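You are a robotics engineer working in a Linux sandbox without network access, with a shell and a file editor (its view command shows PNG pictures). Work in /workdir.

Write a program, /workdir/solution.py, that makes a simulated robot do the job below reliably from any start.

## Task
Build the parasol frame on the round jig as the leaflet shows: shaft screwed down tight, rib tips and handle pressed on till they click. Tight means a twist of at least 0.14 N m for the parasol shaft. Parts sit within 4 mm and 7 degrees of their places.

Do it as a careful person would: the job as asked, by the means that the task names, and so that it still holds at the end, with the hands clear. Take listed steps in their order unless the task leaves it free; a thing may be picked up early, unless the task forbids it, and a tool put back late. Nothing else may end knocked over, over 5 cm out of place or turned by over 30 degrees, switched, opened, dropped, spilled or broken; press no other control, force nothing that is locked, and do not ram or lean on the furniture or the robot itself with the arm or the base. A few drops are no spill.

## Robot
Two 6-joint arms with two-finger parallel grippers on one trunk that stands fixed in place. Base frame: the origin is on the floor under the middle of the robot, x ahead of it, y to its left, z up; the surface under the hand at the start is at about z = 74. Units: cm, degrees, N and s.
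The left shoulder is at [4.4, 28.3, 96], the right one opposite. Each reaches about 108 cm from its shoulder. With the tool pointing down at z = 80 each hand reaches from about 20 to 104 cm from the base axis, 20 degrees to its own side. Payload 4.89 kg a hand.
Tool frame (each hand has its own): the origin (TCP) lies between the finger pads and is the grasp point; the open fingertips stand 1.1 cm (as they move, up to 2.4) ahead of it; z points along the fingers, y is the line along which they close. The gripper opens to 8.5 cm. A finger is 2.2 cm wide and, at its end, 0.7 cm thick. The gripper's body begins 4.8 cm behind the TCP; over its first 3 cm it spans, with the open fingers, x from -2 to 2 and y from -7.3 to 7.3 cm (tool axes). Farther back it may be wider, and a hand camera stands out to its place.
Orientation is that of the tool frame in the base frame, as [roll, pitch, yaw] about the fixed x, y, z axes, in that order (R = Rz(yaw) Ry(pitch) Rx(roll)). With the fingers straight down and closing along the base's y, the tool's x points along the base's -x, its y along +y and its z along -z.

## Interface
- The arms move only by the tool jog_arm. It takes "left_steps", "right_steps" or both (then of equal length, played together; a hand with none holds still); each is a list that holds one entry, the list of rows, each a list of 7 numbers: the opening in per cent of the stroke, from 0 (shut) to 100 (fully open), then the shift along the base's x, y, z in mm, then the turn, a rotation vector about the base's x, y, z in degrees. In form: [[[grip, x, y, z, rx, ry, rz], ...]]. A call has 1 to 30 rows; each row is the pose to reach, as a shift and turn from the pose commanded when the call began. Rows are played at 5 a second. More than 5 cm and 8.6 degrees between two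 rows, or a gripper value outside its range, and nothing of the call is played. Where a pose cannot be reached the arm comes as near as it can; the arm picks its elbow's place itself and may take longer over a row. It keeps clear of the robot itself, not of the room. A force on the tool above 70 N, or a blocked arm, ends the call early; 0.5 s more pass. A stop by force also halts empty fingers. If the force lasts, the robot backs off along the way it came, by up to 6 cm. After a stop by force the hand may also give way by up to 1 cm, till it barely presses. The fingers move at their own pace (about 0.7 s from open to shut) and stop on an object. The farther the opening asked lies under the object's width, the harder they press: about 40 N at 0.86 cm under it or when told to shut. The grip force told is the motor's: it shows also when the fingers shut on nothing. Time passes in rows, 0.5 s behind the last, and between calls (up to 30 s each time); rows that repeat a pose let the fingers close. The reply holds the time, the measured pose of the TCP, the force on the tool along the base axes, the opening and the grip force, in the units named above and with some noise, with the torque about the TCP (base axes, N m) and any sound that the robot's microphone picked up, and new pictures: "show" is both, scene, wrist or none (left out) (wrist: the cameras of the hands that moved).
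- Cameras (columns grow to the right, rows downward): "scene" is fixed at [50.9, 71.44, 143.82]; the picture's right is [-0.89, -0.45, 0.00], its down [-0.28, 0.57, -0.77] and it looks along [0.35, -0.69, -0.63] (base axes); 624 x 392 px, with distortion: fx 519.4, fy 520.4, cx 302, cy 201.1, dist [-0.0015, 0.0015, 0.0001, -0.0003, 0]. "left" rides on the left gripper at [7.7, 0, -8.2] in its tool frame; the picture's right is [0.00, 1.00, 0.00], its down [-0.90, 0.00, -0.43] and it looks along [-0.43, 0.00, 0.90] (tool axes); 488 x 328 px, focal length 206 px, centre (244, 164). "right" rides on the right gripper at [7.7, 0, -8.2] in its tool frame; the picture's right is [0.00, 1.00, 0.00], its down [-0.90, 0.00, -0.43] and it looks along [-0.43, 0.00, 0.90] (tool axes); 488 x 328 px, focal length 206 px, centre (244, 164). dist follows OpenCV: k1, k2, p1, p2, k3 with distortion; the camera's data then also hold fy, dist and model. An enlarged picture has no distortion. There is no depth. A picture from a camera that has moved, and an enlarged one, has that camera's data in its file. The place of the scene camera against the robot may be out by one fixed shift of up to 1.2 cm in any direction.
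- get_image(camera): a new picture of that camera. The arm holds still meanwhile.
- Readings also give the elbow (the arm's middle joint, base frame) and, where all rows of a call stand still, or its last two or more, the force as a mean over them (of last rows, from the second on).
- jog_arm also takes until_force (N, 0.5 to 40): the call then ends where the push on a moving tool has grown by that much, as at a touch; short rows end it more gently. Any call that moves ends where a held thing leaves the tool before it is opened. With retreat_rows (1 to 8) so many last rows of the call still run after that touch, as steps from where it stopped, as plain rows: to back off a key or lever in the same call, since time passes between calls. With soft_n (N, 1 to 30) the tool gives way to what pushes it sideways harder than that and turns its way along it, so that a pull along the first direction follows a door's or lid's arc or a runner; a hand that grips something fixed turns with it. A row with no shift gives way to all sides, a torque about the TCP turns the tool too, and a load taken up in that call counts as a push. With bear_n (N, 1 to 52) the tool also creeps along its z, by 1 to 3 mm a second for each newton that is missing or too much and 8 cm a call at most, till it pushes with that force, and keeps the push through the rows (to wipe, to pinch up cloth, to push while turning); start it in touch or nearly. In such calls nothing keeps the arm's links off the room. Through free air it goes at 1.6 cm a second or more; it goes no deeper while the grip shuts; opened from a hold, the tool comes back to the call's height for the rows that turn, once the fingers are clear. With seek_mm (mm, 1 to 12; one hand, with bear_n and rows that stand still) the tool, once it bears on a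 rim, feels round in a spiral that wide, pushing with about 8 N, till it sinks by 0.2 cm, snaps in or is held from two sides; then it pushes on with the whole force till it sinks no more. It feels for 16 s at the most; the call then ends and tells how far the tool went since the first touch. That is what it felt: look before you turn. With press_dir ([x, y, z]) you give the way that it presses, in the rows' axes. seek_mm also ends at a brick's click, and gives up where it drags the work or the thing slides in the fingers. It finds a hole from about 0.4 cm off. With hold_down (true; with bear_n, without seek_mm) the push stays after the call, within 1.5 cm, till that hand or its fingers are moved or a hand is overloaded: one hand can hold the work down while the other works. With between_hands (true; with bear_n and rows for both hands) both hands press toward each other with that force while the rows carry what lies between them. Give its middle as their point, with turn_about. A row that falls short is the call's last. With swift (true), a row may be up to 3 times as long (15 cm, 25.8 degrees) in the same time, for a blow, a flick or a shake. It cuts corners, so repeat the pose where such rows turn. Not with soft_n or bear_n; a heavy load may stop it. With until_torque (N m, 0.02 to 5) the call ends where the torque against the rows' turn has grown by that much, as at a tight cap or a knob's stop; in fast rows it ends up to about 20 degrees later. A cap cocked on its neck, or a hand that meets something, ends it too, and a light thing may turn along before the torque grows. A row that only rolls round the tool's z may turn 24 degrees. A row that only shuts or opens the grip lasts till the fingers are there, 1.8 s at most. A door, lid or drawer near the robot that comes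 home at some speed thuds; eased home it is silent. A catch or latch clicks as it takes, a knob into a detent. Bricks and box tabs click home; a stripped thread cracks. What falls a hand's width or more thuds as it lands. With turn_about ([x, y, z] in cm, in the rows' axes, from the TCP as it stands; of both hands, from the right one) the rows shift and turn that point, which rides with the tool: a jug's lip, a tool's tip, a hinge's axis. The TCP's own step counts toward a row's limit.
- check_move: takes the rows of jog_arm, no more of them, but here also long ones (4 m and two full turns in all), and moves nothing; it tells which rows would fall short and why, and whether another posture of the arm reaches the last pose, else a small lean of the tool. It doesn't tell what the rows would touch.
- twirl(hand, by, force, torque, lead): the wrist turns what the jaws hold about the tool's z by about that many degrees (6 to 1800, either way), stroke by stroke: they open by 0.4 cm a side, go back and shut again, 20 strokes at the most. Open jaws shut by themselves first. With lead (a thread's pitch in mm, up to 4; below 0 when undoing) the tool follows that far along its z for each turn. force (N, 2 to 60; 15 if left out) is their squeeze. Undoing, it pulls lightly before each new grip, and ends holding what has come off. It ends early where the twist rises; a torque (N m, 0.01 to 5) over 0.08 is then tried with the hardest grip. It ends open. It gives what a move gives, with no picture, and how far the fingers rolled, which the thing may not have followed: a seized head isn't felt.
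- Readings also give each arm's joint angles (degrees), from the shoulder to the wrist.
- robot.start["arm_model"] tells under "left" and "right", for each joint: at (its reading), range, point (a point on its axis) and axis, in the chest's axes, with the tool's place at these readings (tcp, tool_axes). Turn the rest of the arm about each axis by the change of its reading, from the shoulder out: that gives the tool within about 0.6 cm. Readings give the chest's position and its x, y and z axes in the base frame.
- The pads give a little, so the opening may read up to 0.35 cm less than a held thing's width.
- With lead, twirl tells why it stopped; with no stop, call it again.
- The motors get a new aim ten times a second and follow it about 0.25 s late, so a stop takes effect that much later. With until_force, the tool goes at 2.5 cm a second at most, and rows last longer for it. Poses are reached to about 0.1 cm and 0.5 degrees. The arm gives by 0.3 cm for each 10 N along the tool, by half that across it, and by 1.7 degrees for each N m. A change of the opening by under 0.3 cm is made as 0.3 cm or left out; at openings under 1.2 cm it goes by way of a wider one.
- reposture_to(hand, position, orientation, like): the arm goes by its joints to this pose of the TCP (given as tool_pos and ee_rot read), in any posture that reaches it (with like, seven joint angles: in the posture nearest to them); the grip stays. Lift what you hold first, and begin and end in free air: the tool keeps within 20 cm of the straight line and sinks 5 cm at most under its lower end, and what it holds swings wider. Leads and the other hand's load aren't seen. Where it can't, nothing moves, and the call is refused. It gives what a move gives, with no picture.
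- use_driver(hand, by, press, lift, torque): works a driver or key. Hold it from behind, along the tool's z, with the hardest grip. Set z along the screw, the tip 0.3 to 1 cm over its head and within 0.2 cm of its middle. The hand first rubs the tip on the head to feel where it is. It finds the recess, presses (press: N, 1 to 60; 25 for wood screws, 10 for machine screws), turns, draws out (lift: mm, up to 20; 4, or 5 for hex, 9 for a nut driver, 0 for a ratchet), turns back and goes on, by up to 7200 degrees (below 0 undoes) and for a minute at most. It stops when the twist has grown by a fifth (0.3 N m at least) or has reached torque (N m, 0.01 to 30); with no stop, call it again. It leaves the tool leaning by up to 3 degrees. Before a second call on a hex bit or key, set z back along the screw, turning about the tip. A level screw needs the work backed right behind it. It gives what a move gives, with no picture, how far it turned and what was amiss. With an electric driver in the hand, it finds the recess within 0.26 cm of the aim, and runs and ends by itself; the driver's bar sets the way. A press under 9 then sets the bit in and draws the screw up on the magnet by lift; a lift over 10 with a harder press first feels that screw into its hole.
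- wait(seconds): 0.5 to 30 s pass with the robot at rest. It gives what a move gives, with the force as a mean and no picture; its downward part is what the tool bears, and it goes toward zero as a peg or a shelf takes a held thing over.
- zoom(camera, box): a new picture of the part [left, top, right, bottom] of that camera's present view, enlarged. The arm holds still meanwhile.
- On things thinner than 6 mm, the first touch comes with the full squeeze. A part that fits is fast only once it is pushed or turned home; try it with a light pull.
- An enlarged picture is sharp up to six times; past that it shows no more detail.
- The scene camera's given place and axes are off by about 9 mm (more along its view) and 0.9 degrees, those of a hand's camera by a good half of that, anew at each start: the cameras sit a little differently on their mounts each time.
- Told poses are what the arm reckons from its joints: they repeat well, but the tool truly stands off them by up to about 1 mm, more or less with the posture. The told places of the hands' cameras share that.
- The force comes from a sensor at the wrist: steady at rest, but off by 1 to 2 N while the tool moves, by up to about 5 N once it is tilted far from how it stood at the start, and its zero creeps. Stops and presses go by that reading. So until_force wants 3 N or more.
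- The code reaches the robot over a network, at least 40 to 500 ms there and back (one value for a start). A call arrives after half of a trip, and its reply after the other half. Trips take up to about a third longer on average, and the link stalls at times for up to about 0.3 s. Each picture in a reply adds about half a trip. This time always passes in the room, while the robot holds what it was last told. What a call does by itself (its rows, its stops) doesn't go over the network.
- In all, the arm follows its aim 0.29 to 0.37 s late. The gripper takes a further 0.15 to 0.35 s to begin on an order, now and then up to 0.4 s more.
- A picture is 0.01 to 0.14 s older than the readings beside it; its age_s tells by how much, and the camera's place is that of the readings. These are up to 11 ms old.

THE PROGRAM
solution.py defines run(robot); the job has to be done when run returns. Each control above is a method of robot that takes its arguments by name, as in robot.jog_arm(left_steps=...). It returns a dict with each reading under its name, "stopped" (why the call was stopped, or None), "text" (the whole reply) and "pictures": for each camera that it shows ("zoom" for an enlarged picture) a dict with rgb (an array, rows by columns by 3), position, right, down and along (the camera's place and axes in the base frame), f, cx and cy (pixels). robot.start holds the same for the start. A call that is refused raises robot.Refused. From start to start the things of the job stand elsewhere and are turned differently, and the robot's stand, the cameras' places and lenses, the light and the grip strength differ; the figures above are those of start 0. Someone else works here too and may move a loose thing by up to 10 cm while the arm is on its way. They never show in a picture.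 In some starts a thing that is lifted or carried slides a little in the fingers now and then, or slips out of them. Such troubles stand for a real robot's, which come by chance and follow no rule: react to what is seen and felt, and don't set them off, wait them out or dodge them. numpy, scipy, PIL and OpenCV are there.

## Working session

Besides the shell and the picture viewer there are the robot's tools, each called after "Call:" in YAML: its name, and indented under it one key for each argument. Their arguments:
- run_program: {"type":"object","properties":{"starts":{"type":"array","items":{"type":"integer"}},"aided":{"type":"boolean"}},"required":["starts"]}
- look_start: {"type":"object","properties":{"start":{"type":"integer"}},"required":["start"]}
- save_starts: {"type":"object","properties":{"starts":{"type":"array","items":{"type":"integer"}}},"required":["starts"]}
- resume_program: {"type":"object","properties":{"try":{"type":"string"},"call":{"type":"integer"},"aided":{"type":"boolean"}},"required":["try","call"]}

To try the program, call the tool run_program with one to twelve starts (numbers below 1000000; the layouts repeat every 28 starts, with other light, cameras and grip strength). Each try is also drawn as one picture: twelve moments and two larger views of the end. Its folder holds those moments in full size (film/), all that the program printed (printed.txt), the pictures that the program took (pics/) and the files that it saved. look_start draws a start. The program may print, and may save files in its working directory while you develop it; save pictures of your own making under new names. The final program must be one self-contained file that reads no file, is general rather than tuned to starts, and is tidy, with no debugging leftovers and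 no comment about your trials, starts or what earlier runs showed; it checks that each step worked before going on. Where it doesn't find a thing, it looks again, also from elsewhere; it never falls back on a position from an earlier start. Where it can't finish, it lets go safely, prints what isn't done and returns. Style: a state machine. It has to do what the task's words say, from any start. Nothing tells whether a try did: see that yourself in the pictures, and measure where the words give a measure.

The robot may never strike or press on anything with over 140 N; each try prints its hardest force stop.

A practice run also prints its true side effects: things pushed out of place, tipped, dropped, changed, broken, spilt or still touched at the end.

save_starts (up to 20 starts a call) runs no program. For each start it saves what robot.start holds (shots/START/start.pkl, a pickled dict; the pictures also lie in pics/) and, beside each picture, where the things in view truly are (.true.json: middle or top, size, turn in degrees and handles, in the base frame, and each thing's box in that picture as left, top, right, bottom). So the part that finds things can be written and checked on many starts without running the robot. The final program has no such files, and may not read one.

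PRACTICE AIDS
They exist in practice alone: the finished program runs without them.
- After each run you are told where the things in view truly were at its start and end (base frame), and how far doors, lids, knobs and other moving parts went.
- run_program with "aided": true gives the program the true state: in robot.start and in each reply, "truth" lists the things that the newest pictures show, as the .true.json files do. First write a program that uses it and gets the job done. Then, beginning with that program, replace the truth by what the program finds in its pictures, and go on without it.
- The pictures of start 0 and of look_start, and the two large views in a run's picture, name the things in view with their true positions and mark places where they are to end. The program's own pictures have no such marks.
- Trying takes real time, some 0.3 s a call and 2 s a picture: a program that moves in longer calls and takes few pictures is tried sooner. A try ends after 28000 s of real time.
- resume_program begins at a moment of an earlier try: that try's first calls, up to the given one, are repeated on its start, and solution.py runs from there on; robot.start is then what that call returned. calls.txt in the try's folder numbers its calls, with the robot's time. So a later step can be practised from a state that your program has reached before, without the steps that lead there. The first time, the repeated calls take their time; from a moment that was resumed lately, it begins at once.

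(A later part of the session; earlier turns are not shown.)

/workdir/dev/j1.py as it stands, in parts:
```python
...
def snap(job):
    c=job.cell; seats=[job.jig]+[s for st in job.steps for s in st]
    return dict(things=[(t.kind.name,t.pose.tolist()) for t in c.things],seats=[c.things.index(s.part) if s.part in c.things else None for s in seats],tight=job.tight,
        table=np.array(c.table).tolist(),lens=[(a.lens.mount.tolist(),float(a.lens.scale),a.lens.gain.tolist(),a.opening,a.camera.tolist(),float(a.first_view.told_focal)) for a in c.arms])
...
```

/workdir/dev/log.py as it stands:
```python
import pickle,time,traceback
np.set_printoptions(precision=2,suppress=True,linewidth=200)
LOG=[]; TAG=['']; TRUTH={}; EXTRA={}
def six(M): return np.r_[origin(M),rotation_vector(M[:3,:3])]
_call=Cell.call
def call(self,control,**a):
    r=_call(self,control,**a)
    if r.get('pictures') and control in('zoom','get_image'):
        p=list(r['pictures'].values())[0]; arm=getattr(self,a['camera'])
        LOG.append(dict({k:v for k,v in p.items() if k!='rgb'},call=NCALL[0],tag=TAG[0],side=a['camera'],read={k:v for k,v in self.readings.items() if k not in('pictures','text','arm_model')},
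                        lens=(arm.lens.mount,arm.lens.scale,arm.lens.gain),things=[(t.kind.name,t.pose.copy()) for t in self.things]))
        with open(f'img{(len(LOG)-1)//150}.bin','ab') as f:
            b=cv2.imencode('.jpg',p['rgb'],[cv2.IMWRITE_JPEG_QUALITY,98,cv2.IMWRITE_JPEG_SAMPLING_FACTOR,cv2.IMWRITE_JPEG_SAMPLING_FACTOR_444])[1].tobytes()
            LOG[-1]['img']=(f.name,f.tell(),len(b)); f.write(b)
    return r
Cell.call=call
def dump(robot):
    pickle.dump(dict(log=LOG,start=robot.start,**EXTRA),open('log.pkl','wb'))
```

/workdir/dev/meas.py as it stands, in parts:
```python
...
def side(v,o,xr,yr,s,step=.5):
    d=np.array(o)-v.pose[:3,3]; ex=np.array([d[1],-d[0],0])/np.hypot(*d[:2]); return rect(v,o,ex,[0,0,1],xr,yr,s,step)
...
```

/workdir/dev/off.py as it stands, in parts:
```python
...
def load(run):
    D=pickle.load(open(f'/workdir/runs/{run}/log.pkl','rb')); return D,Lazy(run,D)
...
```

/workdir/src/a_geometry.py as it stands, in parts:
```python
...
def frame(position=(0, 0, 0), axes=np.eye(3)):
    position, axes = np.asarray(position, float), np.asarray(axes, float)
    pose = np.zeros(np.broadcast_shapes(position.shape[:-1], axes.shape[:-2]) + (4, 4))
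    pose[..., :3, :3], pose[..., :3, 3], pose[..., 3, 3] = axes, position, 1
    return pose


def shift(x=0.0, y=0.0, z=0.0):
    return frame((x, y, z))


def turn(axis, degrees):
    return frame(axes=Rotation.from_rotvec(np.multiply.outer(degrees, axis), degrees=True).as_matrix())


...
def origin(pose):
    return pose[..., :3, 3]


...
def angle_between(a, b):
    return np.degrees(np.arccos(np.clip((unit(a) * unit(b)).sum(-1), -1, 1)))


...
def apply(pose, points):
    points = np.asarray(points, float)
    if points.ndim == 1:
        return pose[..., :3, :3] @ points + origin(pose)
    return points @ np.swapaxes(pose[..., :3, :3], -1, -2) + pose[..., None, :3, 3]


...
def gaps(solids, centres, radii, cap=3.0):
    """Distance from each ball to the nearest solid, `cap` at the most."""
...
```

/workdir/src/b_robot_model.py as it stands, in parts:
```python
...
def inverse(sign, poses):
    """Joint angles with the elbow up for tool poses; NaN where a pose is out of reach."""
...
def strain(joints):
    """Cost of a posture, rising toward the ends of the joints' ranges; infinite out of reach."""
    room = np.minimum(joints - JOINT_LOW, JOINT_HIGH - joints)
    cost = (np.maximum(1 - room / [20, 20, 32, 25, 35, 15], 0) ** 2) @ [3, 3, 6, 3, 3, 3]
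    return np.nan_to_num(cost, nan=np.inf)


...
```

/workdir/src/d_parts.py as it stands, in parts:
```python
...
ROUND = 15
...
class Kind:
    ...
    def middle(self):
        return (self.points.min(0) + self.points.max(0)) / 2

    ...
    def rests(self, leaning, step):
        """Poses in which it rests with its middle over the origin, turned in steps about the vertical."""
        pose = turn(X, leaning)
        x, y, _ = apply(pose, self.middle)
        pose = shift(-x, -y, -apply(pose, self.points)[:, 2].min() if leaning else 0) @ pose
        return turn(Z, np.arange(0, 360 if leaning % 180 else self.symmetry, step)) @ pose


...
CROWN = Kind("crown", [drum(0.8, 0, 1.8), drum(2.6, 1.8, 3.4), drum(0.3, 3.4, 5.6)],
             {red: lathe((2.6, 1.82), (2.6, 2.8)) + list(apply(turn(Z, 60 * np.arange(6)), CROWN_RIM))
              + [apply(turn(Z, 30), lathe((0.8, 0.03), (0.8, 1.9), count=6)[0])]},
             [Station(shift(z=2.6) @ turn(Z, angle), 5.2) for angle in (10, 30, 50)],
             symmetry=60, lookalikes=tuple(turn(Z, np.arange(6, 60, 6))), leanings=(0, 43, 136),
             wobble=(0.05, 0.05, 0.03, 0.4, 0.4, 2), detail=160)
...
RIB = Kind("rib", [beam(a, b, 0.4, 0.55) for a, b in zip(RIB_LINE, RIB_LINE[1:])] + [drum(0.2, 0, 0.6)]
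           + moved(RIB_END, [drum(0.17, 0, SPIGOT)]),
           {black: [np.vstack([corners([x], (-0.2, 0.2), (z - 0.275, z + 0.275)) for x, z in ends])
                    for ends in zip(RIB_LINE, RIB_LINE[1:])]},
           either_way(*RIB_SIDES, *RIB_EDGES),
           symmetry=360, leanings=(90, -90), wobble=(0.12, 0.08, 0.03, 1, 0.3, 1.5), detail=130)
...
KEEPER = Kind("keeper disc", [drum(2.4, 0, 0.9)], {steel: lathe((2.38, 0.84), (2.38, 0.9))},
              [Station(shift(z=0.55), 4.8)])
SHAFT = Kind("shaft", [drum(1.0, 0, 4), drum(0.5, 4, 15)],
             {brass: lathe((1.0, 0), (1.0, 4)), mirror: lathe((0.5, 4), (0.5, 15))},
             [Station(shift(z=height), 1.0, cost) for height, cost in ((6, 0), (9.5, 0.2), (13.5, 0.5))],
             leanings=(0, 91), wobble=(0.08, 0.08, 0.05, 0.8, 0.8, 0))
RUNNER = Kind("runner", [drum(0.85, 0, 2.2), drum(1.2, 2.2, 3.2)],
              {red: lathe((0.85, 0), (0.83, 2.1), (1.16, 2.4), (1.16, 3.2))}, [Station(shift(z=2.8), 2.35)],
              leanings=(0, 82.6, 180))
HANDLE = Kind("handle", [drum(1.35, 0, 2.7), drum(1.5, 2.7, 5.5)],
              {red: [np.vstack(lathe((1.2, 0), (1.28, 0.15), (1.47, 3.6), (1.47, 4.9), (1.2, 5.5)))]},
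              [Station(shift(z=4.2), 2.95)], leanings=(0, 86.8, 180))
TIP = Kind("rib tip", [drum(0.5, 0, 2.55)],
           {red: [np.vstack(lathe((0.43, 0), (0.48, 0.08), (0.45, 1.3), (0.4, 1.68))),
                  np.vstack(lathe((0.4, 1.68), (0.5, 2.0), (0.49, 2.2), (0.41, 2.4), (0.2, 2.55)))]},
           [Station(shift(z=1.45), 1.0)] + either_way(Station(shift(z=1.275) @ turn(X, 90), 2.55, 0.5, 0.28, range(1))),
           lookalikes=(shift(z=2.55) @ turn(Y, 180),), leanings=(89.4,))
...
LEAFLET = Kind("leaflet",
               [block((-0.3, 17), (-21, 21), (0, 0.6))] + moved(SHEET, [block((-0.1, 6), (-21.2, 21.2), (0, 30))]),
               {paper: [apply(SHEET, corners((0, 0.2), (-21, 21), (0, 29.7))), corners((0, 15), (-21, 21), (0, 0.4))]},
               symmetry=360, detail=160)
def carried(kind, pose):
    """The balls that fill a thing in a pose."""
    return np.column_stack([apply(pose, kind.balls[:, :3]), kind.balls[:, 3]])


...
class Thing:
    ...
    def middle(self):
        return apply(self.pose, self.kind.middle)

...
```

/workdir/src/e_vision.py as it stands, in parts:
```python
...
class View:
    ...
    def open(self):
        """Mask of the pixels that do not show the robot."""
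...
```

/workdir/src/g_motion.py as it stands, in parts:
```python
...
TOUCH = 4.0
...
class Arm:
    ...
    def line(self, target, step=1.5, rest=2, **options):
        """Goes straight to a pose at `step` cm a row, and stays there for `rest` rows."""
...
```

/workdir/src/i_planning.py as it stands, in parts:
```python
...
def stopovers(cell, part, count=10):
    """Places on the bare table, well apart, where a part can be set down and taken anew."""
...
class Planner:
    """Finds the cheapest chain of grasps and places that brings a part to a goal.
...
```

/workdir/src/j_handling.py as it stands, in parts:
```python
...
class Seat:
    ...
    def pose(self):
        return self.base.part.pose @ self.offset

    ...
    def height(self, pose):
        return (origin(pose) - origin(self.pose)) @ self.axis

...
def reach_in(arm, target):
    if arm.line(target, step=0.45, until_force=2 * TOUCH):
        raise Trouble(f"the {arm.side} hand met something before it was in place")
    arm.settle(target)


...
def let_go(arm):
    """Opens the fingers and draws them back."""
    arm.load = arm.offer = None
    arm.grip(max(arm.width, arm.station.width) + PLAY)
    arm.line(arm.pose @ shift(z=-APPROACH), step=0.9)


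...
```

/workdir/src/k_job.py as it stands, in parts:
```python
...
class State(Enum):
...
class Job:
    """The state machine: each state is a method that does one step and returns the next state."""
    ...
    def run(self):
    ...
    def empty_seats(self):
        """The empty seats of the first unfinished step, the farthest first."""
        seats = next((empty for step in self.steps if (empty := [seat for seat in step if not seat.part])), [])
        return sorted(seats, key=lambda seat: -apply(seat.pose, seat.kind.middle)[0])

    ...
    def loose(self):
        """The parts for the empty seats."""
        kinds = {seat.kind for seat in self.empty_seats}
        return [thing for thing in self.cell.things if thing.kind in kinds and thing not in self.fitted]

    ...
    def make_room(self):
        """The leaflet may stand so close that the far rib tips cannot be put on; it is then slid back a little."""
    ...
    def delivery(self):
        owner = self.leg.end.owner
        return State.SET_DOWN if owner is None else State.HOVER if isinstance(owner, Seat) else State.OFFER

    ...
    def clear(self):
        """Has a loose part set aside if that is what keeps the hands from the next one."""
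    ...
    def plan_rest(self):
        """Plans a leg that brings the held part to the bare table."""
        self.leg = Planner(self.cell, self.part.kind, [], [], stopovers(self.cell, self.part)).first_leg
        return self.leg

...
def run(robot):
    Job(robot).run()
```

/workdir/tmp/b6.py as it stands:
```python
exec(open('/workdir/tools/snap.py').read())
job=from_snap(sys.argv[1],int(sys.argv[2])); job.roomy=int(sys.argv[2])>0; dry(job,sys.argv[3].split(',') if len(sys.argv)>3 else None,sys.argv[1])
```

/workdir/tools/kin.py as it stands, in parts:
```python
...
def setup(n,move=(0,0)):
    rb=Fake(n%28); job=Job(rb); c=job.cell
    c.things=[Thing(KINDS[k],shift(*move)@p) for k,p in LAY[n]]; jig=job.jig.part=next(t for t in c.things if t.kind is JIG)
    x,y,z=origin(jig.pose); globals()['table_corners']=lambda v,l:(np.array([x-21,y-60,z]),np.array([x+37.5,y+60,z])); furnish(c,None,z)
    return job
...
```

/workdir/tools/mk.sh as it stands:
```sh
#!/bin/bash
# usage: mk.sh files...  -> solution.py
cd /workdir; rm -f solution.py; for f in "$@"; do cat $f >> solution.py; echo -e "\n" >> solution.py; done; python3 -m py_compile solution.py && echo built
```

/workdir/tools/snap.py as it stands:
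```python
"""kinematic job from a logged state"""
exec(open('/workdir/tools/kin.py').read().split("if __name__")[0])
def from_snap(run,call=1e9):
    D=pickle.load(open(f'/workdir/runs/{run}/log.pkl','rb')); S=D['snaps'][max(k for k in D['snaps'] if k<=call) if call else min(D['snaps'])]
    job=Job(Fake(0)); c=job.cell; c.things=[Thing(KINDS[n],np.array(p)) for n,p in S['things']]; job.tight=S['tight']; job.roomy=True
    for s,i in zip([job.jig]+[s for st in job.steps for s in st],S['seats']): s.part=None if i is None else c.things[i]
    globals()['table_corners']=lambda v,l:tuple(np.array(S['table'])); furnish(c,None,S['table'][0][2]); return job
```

```bash
cd /workdir && cp -r src bak/src_12 && tools/e <<'EOF'
sub('d_', '''    @property
    def bottom(self):
        return apply(self.pose, self.kind.points)[:, 2].min()
''', '''    @property
    def bottom(self):
        return apply(self.pose, self.kind.points)[:, 2].min()

    @property
    def top(self):
        return apply(self.pose, self.kind.points)[:, 2].max()
''')
sub('j_', '''    The fingertips start just before a point of the thing, with their lowest corner at its height.
''', '''    The fingertips start just before a point on or over the thing, with their lowest corner at its height.
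''', '''        if touching.any() and strain(inverse(arm.sign, last)) < 6:
''', '''        if (touching.any() or point[2] > thing.top) and strain(inverse(arm.sign, last)) < 6:
''', '''    """Slides a thing with shut fingers, by the first of the strokes (point, way) that a hand can make, if any."""
''', '''    """Slides a thing with shut fingers, by the first of the strokes (point, way) that a hand can make, if any.

    From a point over the thing, the fingertips come down on its top and drag it.
    """
''', '''            reach_in(arm, first)
            arm.line(last, step=0.25, until_force=force)
''', '''            reach_in(arm, first)
            if point[2] > thing.top:
                arm.line(shift(z=-1.2) @ first, step=0.07, until_force=TOUCH)
                arm.line(frame(distance * way) @ arm.pose, step=0.15, bear_n=TOUCH, press_dir=(-Z).tolist())
            arm.line(last, step=0.25, until_force=force)
''', '''            rated.append((8 * blocked + 2 * way[0] - room + norm(centre - part.middle) / 4, point, way))
''', '''            cost = 8 * blocked + 2 * way[0] - room
            rated.append((cost + norm(centre - part.middle) / 4, point, way))
            rated.append((cost + 4, np.append((part.middle + 1.7 * way)[:2], part.top + 0.4), way))
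''')
sub('i_', '''def stopovers(cell, part, count=10):
    """Places on the bare table, well apart, where a part can be set down and taken anew."""
''', '''def stopovers(cell, part, unsteady=(), count=10):
    """Places on the bare table, well apart, where a part can be set down: to rest, or with the unsteady leanings."""
''', '''for leaning in kind.leanings[1:]
''', '''for leaning in (*kind.leanings[1:], *unsteady)
''')
sub('k_', '''        if self.leg:
            return self.delivery() if cell.holder else State.PICK
''', '''        if self.leg or cell.holder and self.plan_rest():
            return self.delivery() if cell.holder else State.PICK
''', '''        if cell.holder and self.part.kind is not kind:
            self.plan_rest()
''', '''        if cell.holder and self.part.kind is not kind:
            self.leg = None
''', '''        """Plans a leg that brings the held part to the bare table."""
        self.leg = Planner(self.cell, self.part.kind, [], [], stopovers(self.cell, self.part)).first_leg
        return self.leg
''', '''        """Plans a leg that brings the held part to the bare table, at worst so that it topples there."""
        for unsteady in ((), range(-165, 181, 2 * ROUND)):
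            self.leg = Planner(self.cell, self.part.kind, [], [], stopovers(self.cell, self.part, unsteady)).first_leg
            if self.leg:
                self.part.stray = bool(unsteady)
                break
        return self.leg
''', '''        let_go(arm)
        return State.PLAN

    def offer''', '''        let_go(arm)
        return State.RECOVER if self.part.stray else State.PLAN

    def offer''')
EOF
cat tools/kin.py; ls tools dev; grep -n "NUDGE\|CLEAR\|found keeper\|!!" runs/028_start124/trace.txt | head -30; python3 -c "
import pickle
for r in ('028_start124','028_start75','028_start52'):
    print(r,list(pickle.load(open(f'runs/{r}/log.pkl','rb'))['snaps']))"
```

```text
"""kinematic dry run of planning + routes"""
exec(open('/workdir/dev/off.py').read())
LAY=pickle.load(open('/workdir/tmp/lay.pkl','rb'))
class Fake:
    class Refused(Exception): pass
    def __init__(s,n):
        s.start=pickle.load(open(f'/workdir/shots/{n}/start.pkl','rb')); s.r=dict(s.start); s.calls=0
    def jog_arm(s,**a):
        s.calls+=1
        for side,sg in(('left',-1),('right',1)):
            if side+'_steps' in a:
                rows=np.array(a[side+'_steps'][0]); assert len(rows)<=30
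                P0=frame(s.r[side+'_tool_pos'],Rotation.from_euler('xyz',s.r[side+'_ee_rot'],True).as_matrix()); prev=P0
                for row in rows:
                    P=about(origin(P0),twist(np.r_[row[1:4]/10,row[4:]]))@P0
                    d,r=difference(P,prev); prev=P
                    if norm(d)>5 or norm(r)>8.6: raise s.Refused(f'step {norm(d)} {norm(r)}')
                    q=inverse(sg,P); s.top=max(getattr(s,'top',0),P[2,3])
                    if not np.isfinite(q[0]): print('   UNREACH',side,six(P)); break
                else:
                    s.r[side+'_tool_pos']=origin(P); s.r[side+'_ee_rot']=Rotation.from_matrix(P[:3,:3]).as_euler('xyz',True); s.r[side+'_joint angles']=np.insert(q,2,0)
                s.r[side+'_gripper_width']=rows[-1,0]*.085; s.r['t']+=len(rows)/5+1
        return dict(s.r,stopped=None)

Arm.picture=lambda s,p=None:type('V',(),dict(pose=s.pose@s.camera))
Arm.gripping=property(lambda s:bool(s.load))
def match(k,p,*a,**kw): return Guess(k,p,RESTING,support=1)
def measure_hold(*a,**k): pass
def refine(gs,*a,**k):
    for g in gs: g.support=1
def take(arm,part,grasp,target):
    arm.line(target); arm.grip(grasp.station.width); arm.load,arm.station,arm.hold=part,grasp.station,inv(grasp.pose)
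def feel_in(arm,seat,target): arm.line(target); arm.cell.clicks=1; return True
def press_home(*a): pass
def survey(*a): return []
def run_down(c,s): arm,t=begin_stroke(c,s,SHAFT.stations[-1],30,200); arm.play(t); let_go(arm)
def tighten(c,s): arm,t=begin_stroke(c,s,Station(shift(z=2.8),2.0),30,60); arm.play(t); let_go(arm); return 1
def _sd(self):
    arm,_,_,end=self.leg; arm.other.park(); arm.travel(frame(end.way_out)@end.pose@inv(arm.hold)); arm.line(end.pose@inv(arm.hold)); let_go(arm); return State.PLAN
Job.set_down=_sd; Job.orient=lambda s:State.MAKE_ROOM
SETBACKS_PER_PART=2
def setup(n,move=(0,0)):
    rb=Fake(n%28); job=Job(rb); c=job.cell
    c.things=[Thing(KINDS[k],shift(*move)@p) for k,p in LAY[n]]; jig=job.jig.part=next(t for t in c.things if t.kind is JIG)
    x,y,z=origin(jig.pose); globals()['table_corners']=lambda v,l:(np.array([x-21,y-60,z]),np.array([x+37.5,y+60,z])); furnish(c,None,z)
    return job
def dry(job,only=None,name=''):
    c=job.cell; out=[]; t0=time.time(); jig=job.jig.part
    def plan():
        while only and job.empty_seats and job.empty_seats[0].kind.name not in only:
            s=job.empty_seats[0]; p=job.loose[0]; p.pose=s.pose; s.part=p; job.tight=True
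        return Job.plan(job)
    def pick():
        arm,g,start,end=job.leg; K=start.owner.kind
        to="%.0f"%heading(apply(end.pose,K.middle)-jig.middle) if isinstance(end.owner,Seat) else 'pass' if end.owner else 'table'
        out.append(f'{K.name[-4:]}:{arm.side[0]}{[i for i,s in enumerate(K.stations) if s is g.station][0]} {lean(start.pose@g.pose):.0f}>{lean(end.pose@g.pose):.0f} e{inverse(arm.sign,end.pose@g.pose)[2]:.0f} {to}')
        return Job.pick(job)
    job.turn=lambda:(Job.turn(job),out.append("TURN"))[0]
    job.plan,job.pick=plan,pick; job.run()
    print(f'== {name} jig {origin(jig.pose)[:2].round()} t={c.readings["t"]:.0f} cpu={time.time()-t0:.0f}',' | '.join(out),flush=True)
def top(c,hl=None,ctr=None,span=50,S=8):
    im=np.full((span*S,span*S,3),235,'u1'); ctr=hl.middle if ctr is None else ctr
    px=lambda P:np.rint(np.stack([ctr[1]-P[:,1],ctr[0]-P[:,0]],1)*S+span*S/2).astype('i4')
    So=[(vertices(s),t is hl) for t in c.things for s in t.solids]
    for V,h in sorted(So,key=lambda v:v[0][:,2].max()+100*v[1]):
        z=np.clip((V[:,2].max()-74)/12,0,1); cv2.fillConvexPoly(im,cv2.convexHull(px(V)),(0,0,255) if h else (int(220-100*z),int(220-220*z),int(200-200*z)))
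    return im
if __name__=='__main__':
    for a in sys.argv[2:]:
        n,*mv=map(int,a.split(',')); dry(setup(n,mv or (0,0)),None if sys.argv[1]=='all' else sys.argv[1].split(','),a)
dev:
base0.py
cal0.py
cal1.py
e1.py
e2.py
e3.py
e4.py
e5.py
e6.py
exp.py
fault.py
j1.py
kin0.py
log.py
meas.py
meas2.py
meas3.py
off.py
rot.py
s1.py
vis0.py

tools:
crop.py
drops.py
e
ed.py
kin.py
mk.sh
mont.py
ortho.py
outs.py
res.py
sf.py
showlog.py
slides.py
snap.py
st.py
sv.py
tr
ts.py
427:  !! the right arm stopped on its way: stopped in row 4 (right hand): the held thing left the tool; the commanded pose is now the measured one
475:  found keeper disc (array([78.35, -8.65, 76.01]), 'flat', np.float64(0.0))
477:CLEAR call 331 t 929.6
478:NUDGE call 331 t 929.6
479:  !! no hand reaches the keeper disc
526:  found keeper disc (array([78.37, -8.63, 76.03]), 'flat', np.float64(0.0))
528:CLEAR call 374 t 1038.9
529:NUDGE call 374 t 1038.9
530:  !! no hand reaches the keeper disc
574:  found keeper disc (array([78.37, -8.61, 76.03]), 'flat', np.float64(0.0))
576:CLEAR call 415 t 1143.7
577:NUDGE call 415 t 1143.7
578:  !! no hand reaches the keeper disc
623:  found keeper disc (array([78.37, -8.62, 76.06]), 'flat', np.float64(0.0))
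625:CLEAR call 457 t 1244.2
626:NUDGE call 457 t 1244.2
627:  !! no hand reaches the keeper disc
672:  found keeper disc (array([78.37, -8.6 , 76.05]), 'flat', np.float64(0.0))
674:CLEAR call 498 t 1345.7
675:NUDGE call 498 t 1345.7
676:  !! no hand reaches the keeper disc
722:  found keeper disc (array([78.36, -8.63, 76.03]), 'flat', np.float64(0.0))
724:CLEAR call 541 t 1449.4
725:NUDGE call 541 t 1449.4
726:  !! no hand reaches the keeper disc
770:  found keeper disc (array([78.39, -8.59, 76.04]), 'flat', np.float64(0.0))
772:CLEAR call 582 t 1551.8
773:NUDGE call 582 t 1551.8
774:  !! no hand reaches the keeper disc
028_start124 [83, 103, 125, 149, 172, 197, 220, 274, 331, 374, 415, 457, 498, 541, 582]
028_start75 [75, 93, 116, 138, 164, 239, 262, 307, 349, 370, 412, 415, 418, 468, 514, 559, 604, 651, 695]
028_start52 [101, 122, 144, 172, 199, 222, 244, 301, 321, 344, 526, 548, 583, 596, 624, 629, 648]
```

```bash
cd /workdir && cat tools/drops.py; echo ------; cat tmp/mv.py; echo -----; ls tmp/*.py | head -80; grep -l "push_free\|NUDGE" tmp/*.py; cat tools/res.py; cat dev/fault.py
```

```text
"""where injected parts truly came to rest"""
import sys,re,glob,pickle,numpy as np
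NAME={'rib':'parasol rib','crown':'red crown','keeper disc':'keeper disc','shaft':'parasol shaft','runner':'red runner','handle':'red handle','rib tip':'red rib tip'}
for d in sorted(glob.glob(f'/workdir/runs/{sys.argv[1]}*')):
    L=pickle.load(open(d+'/log.pkl','rb'))['log']; P=open(d+'/printed.txt').read(); jig=next(p for n,p in L[-1]['things'] if n=='jig')[:3,3]
    for k,at,call,rest in re.findall(r'inject (.*?) \[(.*?)\] (\d+)\n.*\n((?:(?!inject)[A-Z_]+:.*\n)*)',P):
        if len(sys.argv)>2 and k not in sys.argv[2].split(','): continue
        call=int(call); T=lambda a,b:[t for l in L if a<l['call']<b for t in l.get('truth') or [] if t['name']==NAME[k]]
        old=[t['centre'] for t in T(0,call)] or [[0,0,0]]; new=[t for t in T(call,call+48) if np.linalg.norm(np.subtract(old,t['centre']),axis=1).min()>.45]
        t=new[-1] if new else None
        print(d[-2:],k,(np.array(at.split(),float)-jig).round().astype(int),'->',t and ((t['centre']-jig).round(1).tolist(),t['yaw'],t['tilt']),'setbacks',rest.count('\n'))
------
exec(open('/workdir/tools/snap.py').read())
import io,contextlib
SETBACKS_PER_PART=5
RUNS=['025_start%d'%n for n in(42,43,44,45,46,47,48,49,50,51)]+['023_start24','023_start25','025_start26','025_start27']
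def case(seed):
    R=np.random.default_rng(seed); n=int(R.integers(28)); job=setup(n) if n<14 else from_snap(RUNS[n-14],0); c=job.cell; job.roomy=False
    G=[[CROWN],[KEEPER],[RUNNER],[HANDLE],[STAND,SHAFT],[TRAY,TIP],[RACK,RIB]][R.choice(7,p=[.2,.2,.2,.2,.1,.05,.05])]
    T=[t for t in c.things if t.kind in G]; others=[s for t in c.things if t not in T for s in t.solids]
    for _ in range(200):
        M=about(T[0].middle,turn(Z,R.uniform(-20,20)))@frame(origin(turn(Z,R.uniform(0,360))@shift(R.uniform(4,10))))
        B=np.vstack([carried(t.kind,M@t.pose) for t in T])
        if gaps(others,B[:,:3],B[:,3]).min()>.3 and (B[:,:2]>c.table[0][:2]+2).all() and (B[:,:2]<c.table[1][:2]-2).all(): break
    for t in T: t.pose=M@t.pose
    return job,G,T,n
if __name__=='__main__' or 1:
  for seed in range(int(sys.argv[1]),int(sys.argv[2])):
    job,G,T,n=case(seed); at=T[0].middle; o=io.StringIO()
    with contextlib.redirect_stdout(o): dry(job,[G[-1].name])
    L=o.getvalue().splitlines()
    print(seed,n,G[-1].name,at[:2].round(),'OK' if 'is built' in L[-2] else 'FAIL',len(L)-2,L[0][:60] if len(L)>2 else '',L[-1][3:110],flush=True)
-----
tmp/a1.py
tmp/a2.py
tmp/alt1.py
tmp/b1.py
tmp/b2.py
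tmp/b3.py
tmp/b4.py
tmp/b5.py
tmp/b6.py
tmp/b7.py
tmp/b8.py
tmp/c1.py
tmp/c2.py
tmp/c3.py
tmp/col.py
tmp/cr.py
tmp/d1.py
tmp/d10.py
tmp/d11.py
tmp/d2.py
tmp/d3.py
tmp/d4.py
tmp/d5.py
tmp/d6.py
tmp/d7.py
tmp/d8.py
tmp/d9.py
tmp/d9b.py
tmp/f1.py
tmp/f2.py
tmp/f3.py
tmp/f4.py
tmp/hz.py
tmp/k7.py
tmp/kfit.py
tmp/mem1.py
tmp/mv.py
tmp/mv2.py
tmp/pw.py
tmp/r84.py
tmp/rb1.py
tmp/rb2.py
tmp/rb3.py
tmp/st.py
tmp/t1.py
tmp/t2.py
tmp/t3.py
tmp/t4.py
tmp/t5.py
tmp/v1.py
tmp/v2.py
tmp/v3.py
tmp/b5.py
tmp/t4.py
# usage: res.py RUN [call]  -> builds solution.py that resumes there
import sys,pickle,glob,subprocess
S=pickle.load(open(glob.glob(f'/workdir/runs/{sys.argv[1]}/log.pkl')[0],'rb'))['snaps']
if len(sys.argv)<3: print({k:sum(i is not None for i in v['seats'])-1 for k,v in S.items()}); sys.exit()
k=int(sys.argv[2]); open('/workdir/tmp/resume.py','w').write(f'RESUME=({k},{S[k]!r})\n')
subprocess.run('tools/mk.sh src/*.py dev/log.py dev/j1.py tmp/resume.py '+' '.join(sys.argv[3:]),shell=True,cwd='/workdir')
CHANCE={'rib':.35,'crown':.4,'keeper disc':.6,'shaft':.5,'runner':.5,'handle':.35,'rib tip':.17}
FAULT=dict(armed=False,rng=None,last=-1)
_follow=Arm.follow
def follow(self,way):
    if self.load and FAULT['armed']:
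        FAULT['armed']=False; nodes=np.vstack([self.joints,way]); s=np.r_[0,np.cumsum(norm(np.diff(nodes,axis=0)*JOINT_LEVER,axis=1))]
        at=s[-1]*np.clip(FAULT['rng'].uniform(-.05,1.05),.001,.999); k=np.searchsorted(s,at)
        _follow(self,list(nodes[1:k])+[np.array([np.interp(at,s,c) for c in nodes.T])])
        print('inject',self.load.kind.name,self.load.middle.round(),NCALL[0]); self.grip(self.width+1.6); self.jog([self.pose]*5)
        raise Trouble('-')
    return _follow(self,way)
Arm.follow=follow
_pick=Job.pick
def pick_(self):
    FAULT['rng']=FAULT['rng'] or np.random.default_rng(int(1e6*self.jig.part.pose[0,3]))
    r=_pick(self)
    if r is not State.PLAN and FAULT['last']!=len(self.fitted) and FAULT['rng'].random()<CHANCE[self.part.kind.name]: FAULT['armed']=True; FAULT['last']=len(self.fitted)
    return r
Job.pick=pick_
```

```bash
cd /workdir && cat > tmp/dj.py <<'EOF'
"""random drops on and round the jig"""
exec(open('/workdir/tools/snap.py').read())
import io,contextlib
SETBACKS_PER_PART=5
RUNS=['025_start%d'%n for n in(42,43,44,45,46,47,48,49,50,51)]+['023_start24','023_start25','025_start26','025_start27']
_shove=shove; LOGS=[]
def plan_shove_(arm,thing,point,way,distance,f=plan_shove):
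    r=f(arm,thing,point,way,distance)
    if np.isfinite(r[0]) and thing.kind is not LEAFLET: LOGS.append(('D' if point[2]>thing.top else 'P')+arm.side[0])
    return r
plan_shove=plan_shove_
def case(seed):
    R=np.random.default_rng(seed); n=int(R.integers(28)); job=setup(n) if n<14 else from_snap(RUNS[n-14],0); c=job.cell; job.roomy=False
    K=[CROWN,KEEPER,SHAFT,RUNNER,HANDLE,TIP,RIB][R.choice(7,p=[.1,.2,.1,.1,.1,.2,.2])]; jig=job.jig.part
    with contextlib.redirect_stdout(io.StringIO()): job.make_room()
    skip=int(R.integers(6)) if K in(TIP,RIB) else 0
    while job.empty_seats[0].kind is not K or skip:
        S=job.empty_seats; s=S[0] if K is not RIB else S[int(R.integers(len(S)))]; skip-=s.kind is K; p=job.loose[0]; p.pose=s.pose; s.part=p
    job.tight=True; t=job.loose[0]; others=[s for x in c.things if x is not t for s in x.solids]
    for _ in range(2000):
        r=R.uniform(0,1)**.5*(13 if R.random()<.7 else 24); xy=origin(jig.pose)+origin(turn(Z,R.uniform(0,360))@shift(r))
        P=frame(xy+(1.2 if r<13.3 else 0)*Z)@turn(Z,R.uniform(0,360))@K.rests(R.choice(K.leanings),360)[0]; B=carried(K,P)
        if gaps(others,B[:,:3]+.15*Z,B[:,3]).min()>-.05 and xy[0]>c.table[0][0]+1 and xy[0]<jig.middle[0]+10: break
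    t.pose=P; return job,K,t,n
def dry1(job,t):
    out=[]; f=job.plan
    job.plan=lambda:State.FINISH if t in job.fitted else f()
    if t.kind in(TIP,RIB): t.stray=True
    job.orient=lambda:State.PLAN; job.run()
for seed in ([int(x) for x in sys.argv[1].split(',')] if len(sys.argv)==2 else range(int(sys.argv[1]),int(sys.argv[2]))):
    job,K,t,n=case(seed); at=t.middle-origin(job.jig.part.pose); l=angle_between(t.pose[:3,2],Z); o=io.StringIO(); LOGS.clear(); t0=time.time()
    with contextlib.redirect_stdout(o): dry1(job,t)
    L=o.getvalue().splitlines()
    print(seed,n,K.name,'jx',origin(job.jig.part.pose)[0].round(),at[:2].round(),'lean',l.round(),'OK' if t in job.fitted else 'FAIL',''.join(LOGS),len(L)-1,L[0][:60] if len(L)>1 else '','cpu',round(time.time()-t0),flush=True)
EOF
export OMP_NUM_THREADS=1
(timeout 560 python3 tmp/dj.py 0 100 > tmp/k1.txt 2>&1 &) ; timeout 200 python3 tmp/b6.py 028_start124 331 "keeper disc"; timeout 400 python3 tmp/dj.py 100 200 > tmp/k2.txt 2>&1; cat tmp/k1.txt tmp/k2.txt
```

```text
The parasol frame is built.
== 028_start124 jig [82. -4.] t=111 cpu=36 disc:r0 0>0 e49 -77
0 23 keeper disc jx 82.0 [-18.  -5.] lean 0.0 OK  0  cpu 4
1 13 rib jx 87.0 [ 3. -6.] lean 90.0 OK PlPrPlPrPlPrPlPrPlPr 0  cpu 94
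2 23 keeper disc jx 82.0 [-1.  6.] lean 0.0 OK DlDrDlDr 0  cpu 40
3 22 keeper disc jx 82.0 [-7.  3.] lean 0.0 OK DlDr 0  cpu 27
4 20 handle jx 82.0 [-10.  -8.] lean 180.0 OK  0  cpu 7
5 18 rib jx 87.0 [-3.  2.] lean 90.0 OK PlPrDlDr 1 OFFER: the left arm has no free way to [73.  6. 89.] cpu 120
100 21 handle jx 82.0 [ 7. -1.] lean 180.0 OK Pr 0  cpu 33
101 8 shaft jx 87.0 [-3. 11.] lean 91.0 OK  0  cpu 5
102 12 handle jx 82.0 [ -5. -11.] lean 0.0 OK  0  cpu 2
103 15 keeper disc jx 82.0 [ 6. -8.] lean 0.0 OK  0  cpu 3
104 19 rib tip jx 87.0 [-4.  4.] lean 89.0 OK PlDlDr 0  cpu 30
105 7 rib jx 87.0 [ 6. -5.] lean 90.0 OK  0  cpu 66
106 15 crown jx 82.0 [ 4. -1.] lean 136.0 OK  0  cpu 5
107 2 runner jx 82.0 [-17.   1.] lean 83.0 OK  0  cpu 3
```

```bash
cd /workdir && cat tmp/k1.txt | tail -5; cat > tmp/stop.py <<'EOF'
_plan9=Job.plan
def plan9(self):
    if self.shaft.part or self.steps[2][0].part: return State.FINISH
    return _plan9(self)
Job.plan=plan9
EOF
python3 tools/res.py 028_start124 331 tmp/stop.py; sed -n 328,334p runs/028_start124/calls.txt
```

```text
1 13 rib jx 87.0 [ 3. -6.] lean 90.0 OK PlPrPlPrPlPrPlPrPlPr 0  cpu 94
2 23 keeper disc jx 82.0 [-1.  6.] lean 0.0 OK DlDrDlDr 0  cpu 40
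3 22 keeper disc jx 82.0 [-7.  3.] lean 0.0 OK DlDr 0  cpu 27
4 20 handle jx 82.0 [-10.  -8.] lean 180.0 OK  0  cpu 7
5 18 rib jx 87.0 [-3.  2.] lean 90.0 OK PlPrDlDr 1 OFFER: the left arm has no free way to [73.  6. 89.] cpu 120
built
328 927.6 s jog_arm
329 929.6 s jog_arm
330 929.8 s get_image
331 930.1 s zoom
332 964.4 s jog_arm
333 968.9 s jog_arm
334 969.1 s get_image
```

Call:
resume_program:
  try: "028_start124"
  call: 331

```text
start 124: the program ran to its end; ended at 1413 s after 178 calls; force stops 0; side effects: none; picture: runs/029_start124/film.png
truly, at the start (base frame, cm): red crown middle [68.1, -21.7, 76.8], turned -10.0 degrees; parasol rib middle [95.3, 33.9, 78.2], turned -31.0 degrees; parasol rib middle [93.7, 31.3, 78.2], turned -31.0 degrees; parasol rib middle [92.1, 28.6, 78.2], turned -31.0 degrees; parasol rib middle [90.5, 26.0, 78.2], turned -31.0 degrees; parasol rib middle [88.9, 23.3, 78.2], turned -31.0 degrees; parasol rib middle [87.3, 20.7, 78.2], turned -31.0 degrees; keeper disc middle [80.1, -21.4, 74.4], turned 78.0 degrees; red runner middle [82.8, -57.8, 75.6], turned -138.0 degrees; red rib tip middle [66.6, -31.7, 75.2], turned -91.0 degrees; red rib tip middle [66.6, -34.7, 75.2], turned -91.0 degrees; red rib tip middle [66.5, -37.8, 75.2], turned -91.0 degrees; red rib tip middle [66.5, -40.9, 75.2], turned -91.0 degrees; red rib tip middle [66.4, -44.0, 75.2], turned -91.0 degrees; red rib tip middle [66.4, -47.1, 75.2], turned -91.0 degrees; parasol shaft middle [88.9, -37.2, 81.9], turned -90.0 degrees
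truly, at the end (base frame, cm): red crown middle [82.2, -4.0, 78.4], turned -30.0 degrees; parasol rib middle [73.6, 1.0, 80.7], turned 150.0 degrees; parasol rib middle [82.2, 5.8, 80.7], turned 90.0 degrees; parasol rib middle [73.7, -8.9, 80.7], turned -150.0 degrees; parasol rib middle [90.7, -8.9, 80.7], turned -30.0 degrees; parasol rib middle [90.7, 0.9, 80.7], turned 30.0 degrees; parasol rib middle [82.3, -13.8, 80.7], turned -90.0 degrees; keeper disc middle [82.2, -4.0, 79.5], turned -55.0 degrees; red runner middle [82.8, -57.8, 75.6], turned -138.0 degrees; red rib tip middle [66.6, -31.7, 75.2], turned -91.0 degrees; red rib tip middle [66.6, -34.7, 75.2], turned -91.0 degrees; red rib tip middle [66.5, -37.8, 75.2], turned -91.0 degrees; red rib tip middle [66.5, -40.9, 75.2], turned -91.0 degrees; red rib tip middle [66.4, -44.0, 75.2], turned -91.0 degrees; red rib tip middle [66.4, -47.1, 75.2], turned -91.0 degrees; parasol shaft middle [88.9, -37.2, 81.9], turned -90.0 degrees
Not done: shaft, runner, handle, rib tip, rib tip, rib tip, rib tip, rib tip, rib tip, tightening the shaft
t 1413.2 calls 509 cpu 117 MB 309
```

```bash
cd /workdir && grep -n "^[A-Z]\|found\|!!" runs/029_start124/trace.txt | head -30; sed -n 3,16p runs/029_start124/trace.txt | cut -c1-200
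```

```text
1:PLAN call 333 t 930.1
2:CLEAR call 333 t 930.1
3:NUDGE call 333 t 930.1
13:RECOVER call 342 t 973.6
14:SURVEY call 342 t 973.6
58:  found keeper disc (array([78.32, -8.74, 76.04]), 'flat', np.float64(0.0))
59:PLAN call 385 t 1052.9
60:CLEAR call 385 t 1052.9
61:NUDGE call 385 t 1052.9
70:RECOVER call 393 t 1105.7
71:SURVEY call 393 t 1105.7
113:  found keeper disc (array([ 77.92, -10.54,  76.01]), 'flat', np.float64(0.0))
114:PLAN call 434 t 1179.3
115:CLEAR call 434 t 1179.3
116:NUDGE call 434 t 1179.3
126:RECOVER call 443 t 1236.5
127:SURVEY call 443 t 1236.5
171:  found leaflet None
172:  found keeper disc (array([ 76.11, -13.1 ,  76.03]), 'flat', np.float64(0.0))
173:PLAN call 486 t 1324.9
175:PICK call 486 t 1324.9
185:HOVER call 494 t 1368.4
186:INSERT call 494 t 1368.4
202:CHECK call 503 t 1398.2
208:FINISH call 507 t 1402.2
209:RECOVER call 507 t 1402.2
NUDGE call 333 t 930.1
     334 r 20  [82.86, -19.97, 91.03] F [0.0, 0.4, 0.1] M [-0.03, -0.01, 0.01] w 0.0 36.7  
     335 r 14  [77.45, -11.9, 82.26] F [-0.1, 1.2, 0.4] M [-0.13, -0.03, -0.01] w 0.0 36.2  
     336 r 12 uf [77.31, -9.61, 78.73] F [-0.7, 1.6, -0.4] M [-0.11, -0.1, -0.05] w 0.0 36.0  
     337 r 3  [77.41, -9.55, 78.75] F [-0.8, 1.3, 0.0] M [-0.11, -0.12, -0.06] w 0.0 36.4  
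     338 r 20 uf [77.4, -9.53, 78.73] F [-0.6, 1.1, 0.6] M [-0.08, -0.09, -0.04] w 0.0 36.4  stopped in row 5 (right hand): the force on the tool changed by as muc
     339 r 22  [77.37, -12.41, 78.7] F [0.0, 3.8, 4.3] M [-0.14, -0.06, -0.02] w 0.0 39.2  
     340 r 3 uf [77.37, -12.56, 78.72] F [-0.6, 2.3, 2.7] M [-0.04, -0.02, -0.03] w 0.0 38.6  
     341 r 5  [77.4, -9.7, 78.7] F [0.6, 0.6, 2.3] M [-0.08, -0.06, -0.02] w 0.0 36.8  
     342 r 5  [77.33, -11.77, 82.16] F [0.1, 1.0, -0.2] M [-0.06, 0.01, 0.0] w 0.0 37.3  
RECOVER call 342 t 973.6
SURVEY call 342 t 973.6
     343 r 18  [42.08, -30.05, 105.98] F [1.1, 0.7, -0.9] M [-0.08, 0.17, 0.01] w 0.0 36.5  
     344 l 22  [65.33, 28.94, 94.57] F [-1.0, -2.1, -0.9] M [0.23, -0.15, 0.14] w 1.29 0.1  
```

```bash
cd /workdir && sed -n '61,70p;116,126p' runs/029_start124/trace.txt | cut -c1-200; grep -n "def fingertip" -A25 src/b_robot_model.py; ls runs/029_start124/film
```

```text
NUDGE call 385 t 1052.9
     386 r 17  [81.95, -11.36, 85.76] F [-0.3, 0.1, 0.0] M [0.05, -0.07, -0.01] w 0.0 36.2  
     387 r 7  [77.13, -11.65, 82.44] F [-1.1, 0.4, -0.6] M [0.04, -0.16, -0.07] w 0.0 36.3  
     388 r 12 uf [78.23, -9.62, 78.89] F [-0.7, 0.8, -0.7] M [-0.01, -0.12, -0.06] w 0.0 36.3  
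     389 r 19 uf [78.24, -9.62, 78.74] F [-0.6, 0.1, 0.4] M [0.12, -0.12, -0.01] w 0.0 36.1  stopped in row 7 (right hand): the force on the tool changed by as muc
     390 r 23  [77.71, -12.48, 78.73] F [0.4, 1.7, 4.9] M [0.15, -0.17, -0.02] w 0.0 36.4  
     391 r 3 uf [77.61, -12.67, 78.74] F [0.2, 0.3, 1.6] M [0.16, -0.15, -0.02] w 0.0 36.6  
     392 r 5  [78.24, -9.65, 78.84] F [-0.9, 0.0, -0.3] M [0.07, -0.15, -0.05] w 0.0 36.7  
     393 r 5  [77.17, -11.65, 82.47] F [-0.9, -0.8, -0.4] M [0.18, -0.14, -0.02] w 0.0 36.1  
RECOVER call 393 t 1105.7
NUDGE call 434 t 1179.3
     435 r 13  [80.8, -10.73, 87.48] F [0.1, -0.1, -1.0] M [0.13, -0.02, 0.02] w 0.0 35.7  
     436 r 8  [79.13, -10.43, 82.33] F [-0.3, 1.1, -0.3] M [-0.05, -0.06, -0.02] w 0.0 35.9  
     437 r 12 uf [78.98, -8.09, 78.87] F [-1.1, 1.0, -0.8] M [-0.01, -0.15, -0.08] w 0.0 36.6  
     438 r 3  [79.11, -8.12, 78.86] F [-0.3, 0.9, 0.4] M [-0.09, -0.05, -0.02] w 0.0 36.4  
     439 r 20 uf [79.07, -8.09, 77.7] F [-0.2, 1.2, 2.1] M [-0.01, -0.06, -0.01] w 0.0 36.5  
     440 r 23  [77.84, -10.86, 77.72] F [-0.2, 2.3, 3.2] M [0.01, -0.18, -0.07] w 0.0 36.0  
     441 r 7 uf [77.85, -10.93, 78.72] F [-0.8, 0.6, -0.9] M [0.04, -0.11, -0.06] w 0.0 36.0  
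     442 r 5  [79.08, -8.07, 78.85] F [-1.8, 1.5, -0.5] M [-0.11, -0.25, -0.13] w 0.0 37.0  
     443 r 5  [79.05, -10.44, 82.39] F [-1.2, 0.9, -0.3] M [-0.03, -0.16, -0.11] w 0.0 36.8  
RECOVER call 443 t 1236.5
71:def fingertip(width):
72-    """How far the fingertips stand ahead of the TCP at an opening."""
73-    return np.sqrt(5.75 ** 2 - (width / 2 - 0.55) ** 2) - 3.35
74-
75-
76-def hand_solids(width):
77-    """The hand in the tool frame; the first two solids are the pads."""
78-    tip, face = fingertip(width), width / 2
79-    finger = [block((-1.1, 1.1), (face, face + 0.7), (tip - 3.75, tip)),
80-              block((-0.75, 0.75), (face + 0.4, face + 1.3), (tip - 3.75, tip - 0.6)),
81-              block((-1.95, 1.95), (face + 0.3, face + 3.1), (tip - 6.2, tip - 3.75)),
82-              block((-1.6, 1.6), (3.0, 6.3 + face / 4.25), (-9.0, -4.8))]
83-    body = [block((-2, 2), (-4.2, 4.2), (-10, -4.8)), drum(4.0, -31.0, -8.5), block((-5.5, -3), (-1.7, 1.7), (-12, -8)),
84-            beam((3.5, -12.0), (9.6, -9.0), 3.0, 2.4)]
85-    return [half for solid in finger for half in (solid, *moved(turn(Z, 180), [solid]))] + body
86-
87-
88-@lru_cache(maxsize=None)
89-def throat(width):
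90-    """Balls that fill the room between the fingers, where anything but the held part would be hooked."""
91-    return balls([block((-0.5, 0.5), (-width / 2 - 0.3, width / 2 + 0.3), (-4.8, fingertip(width) - 1))])
92-
93-
94-@lru_cache(maxsize=None)
95-def hand_balls(width):
96-    """Balls that fill the hand, with a margin round all but the fingers' ends."""
00_0s.png
01_42s.png
02_81s.png
03_130s.png
04_189s.png
05_296s.png
06_481s.png
07_670s.png
08_879s.png
09_1030s.png
10_1213s.png
11_1413s.png
```

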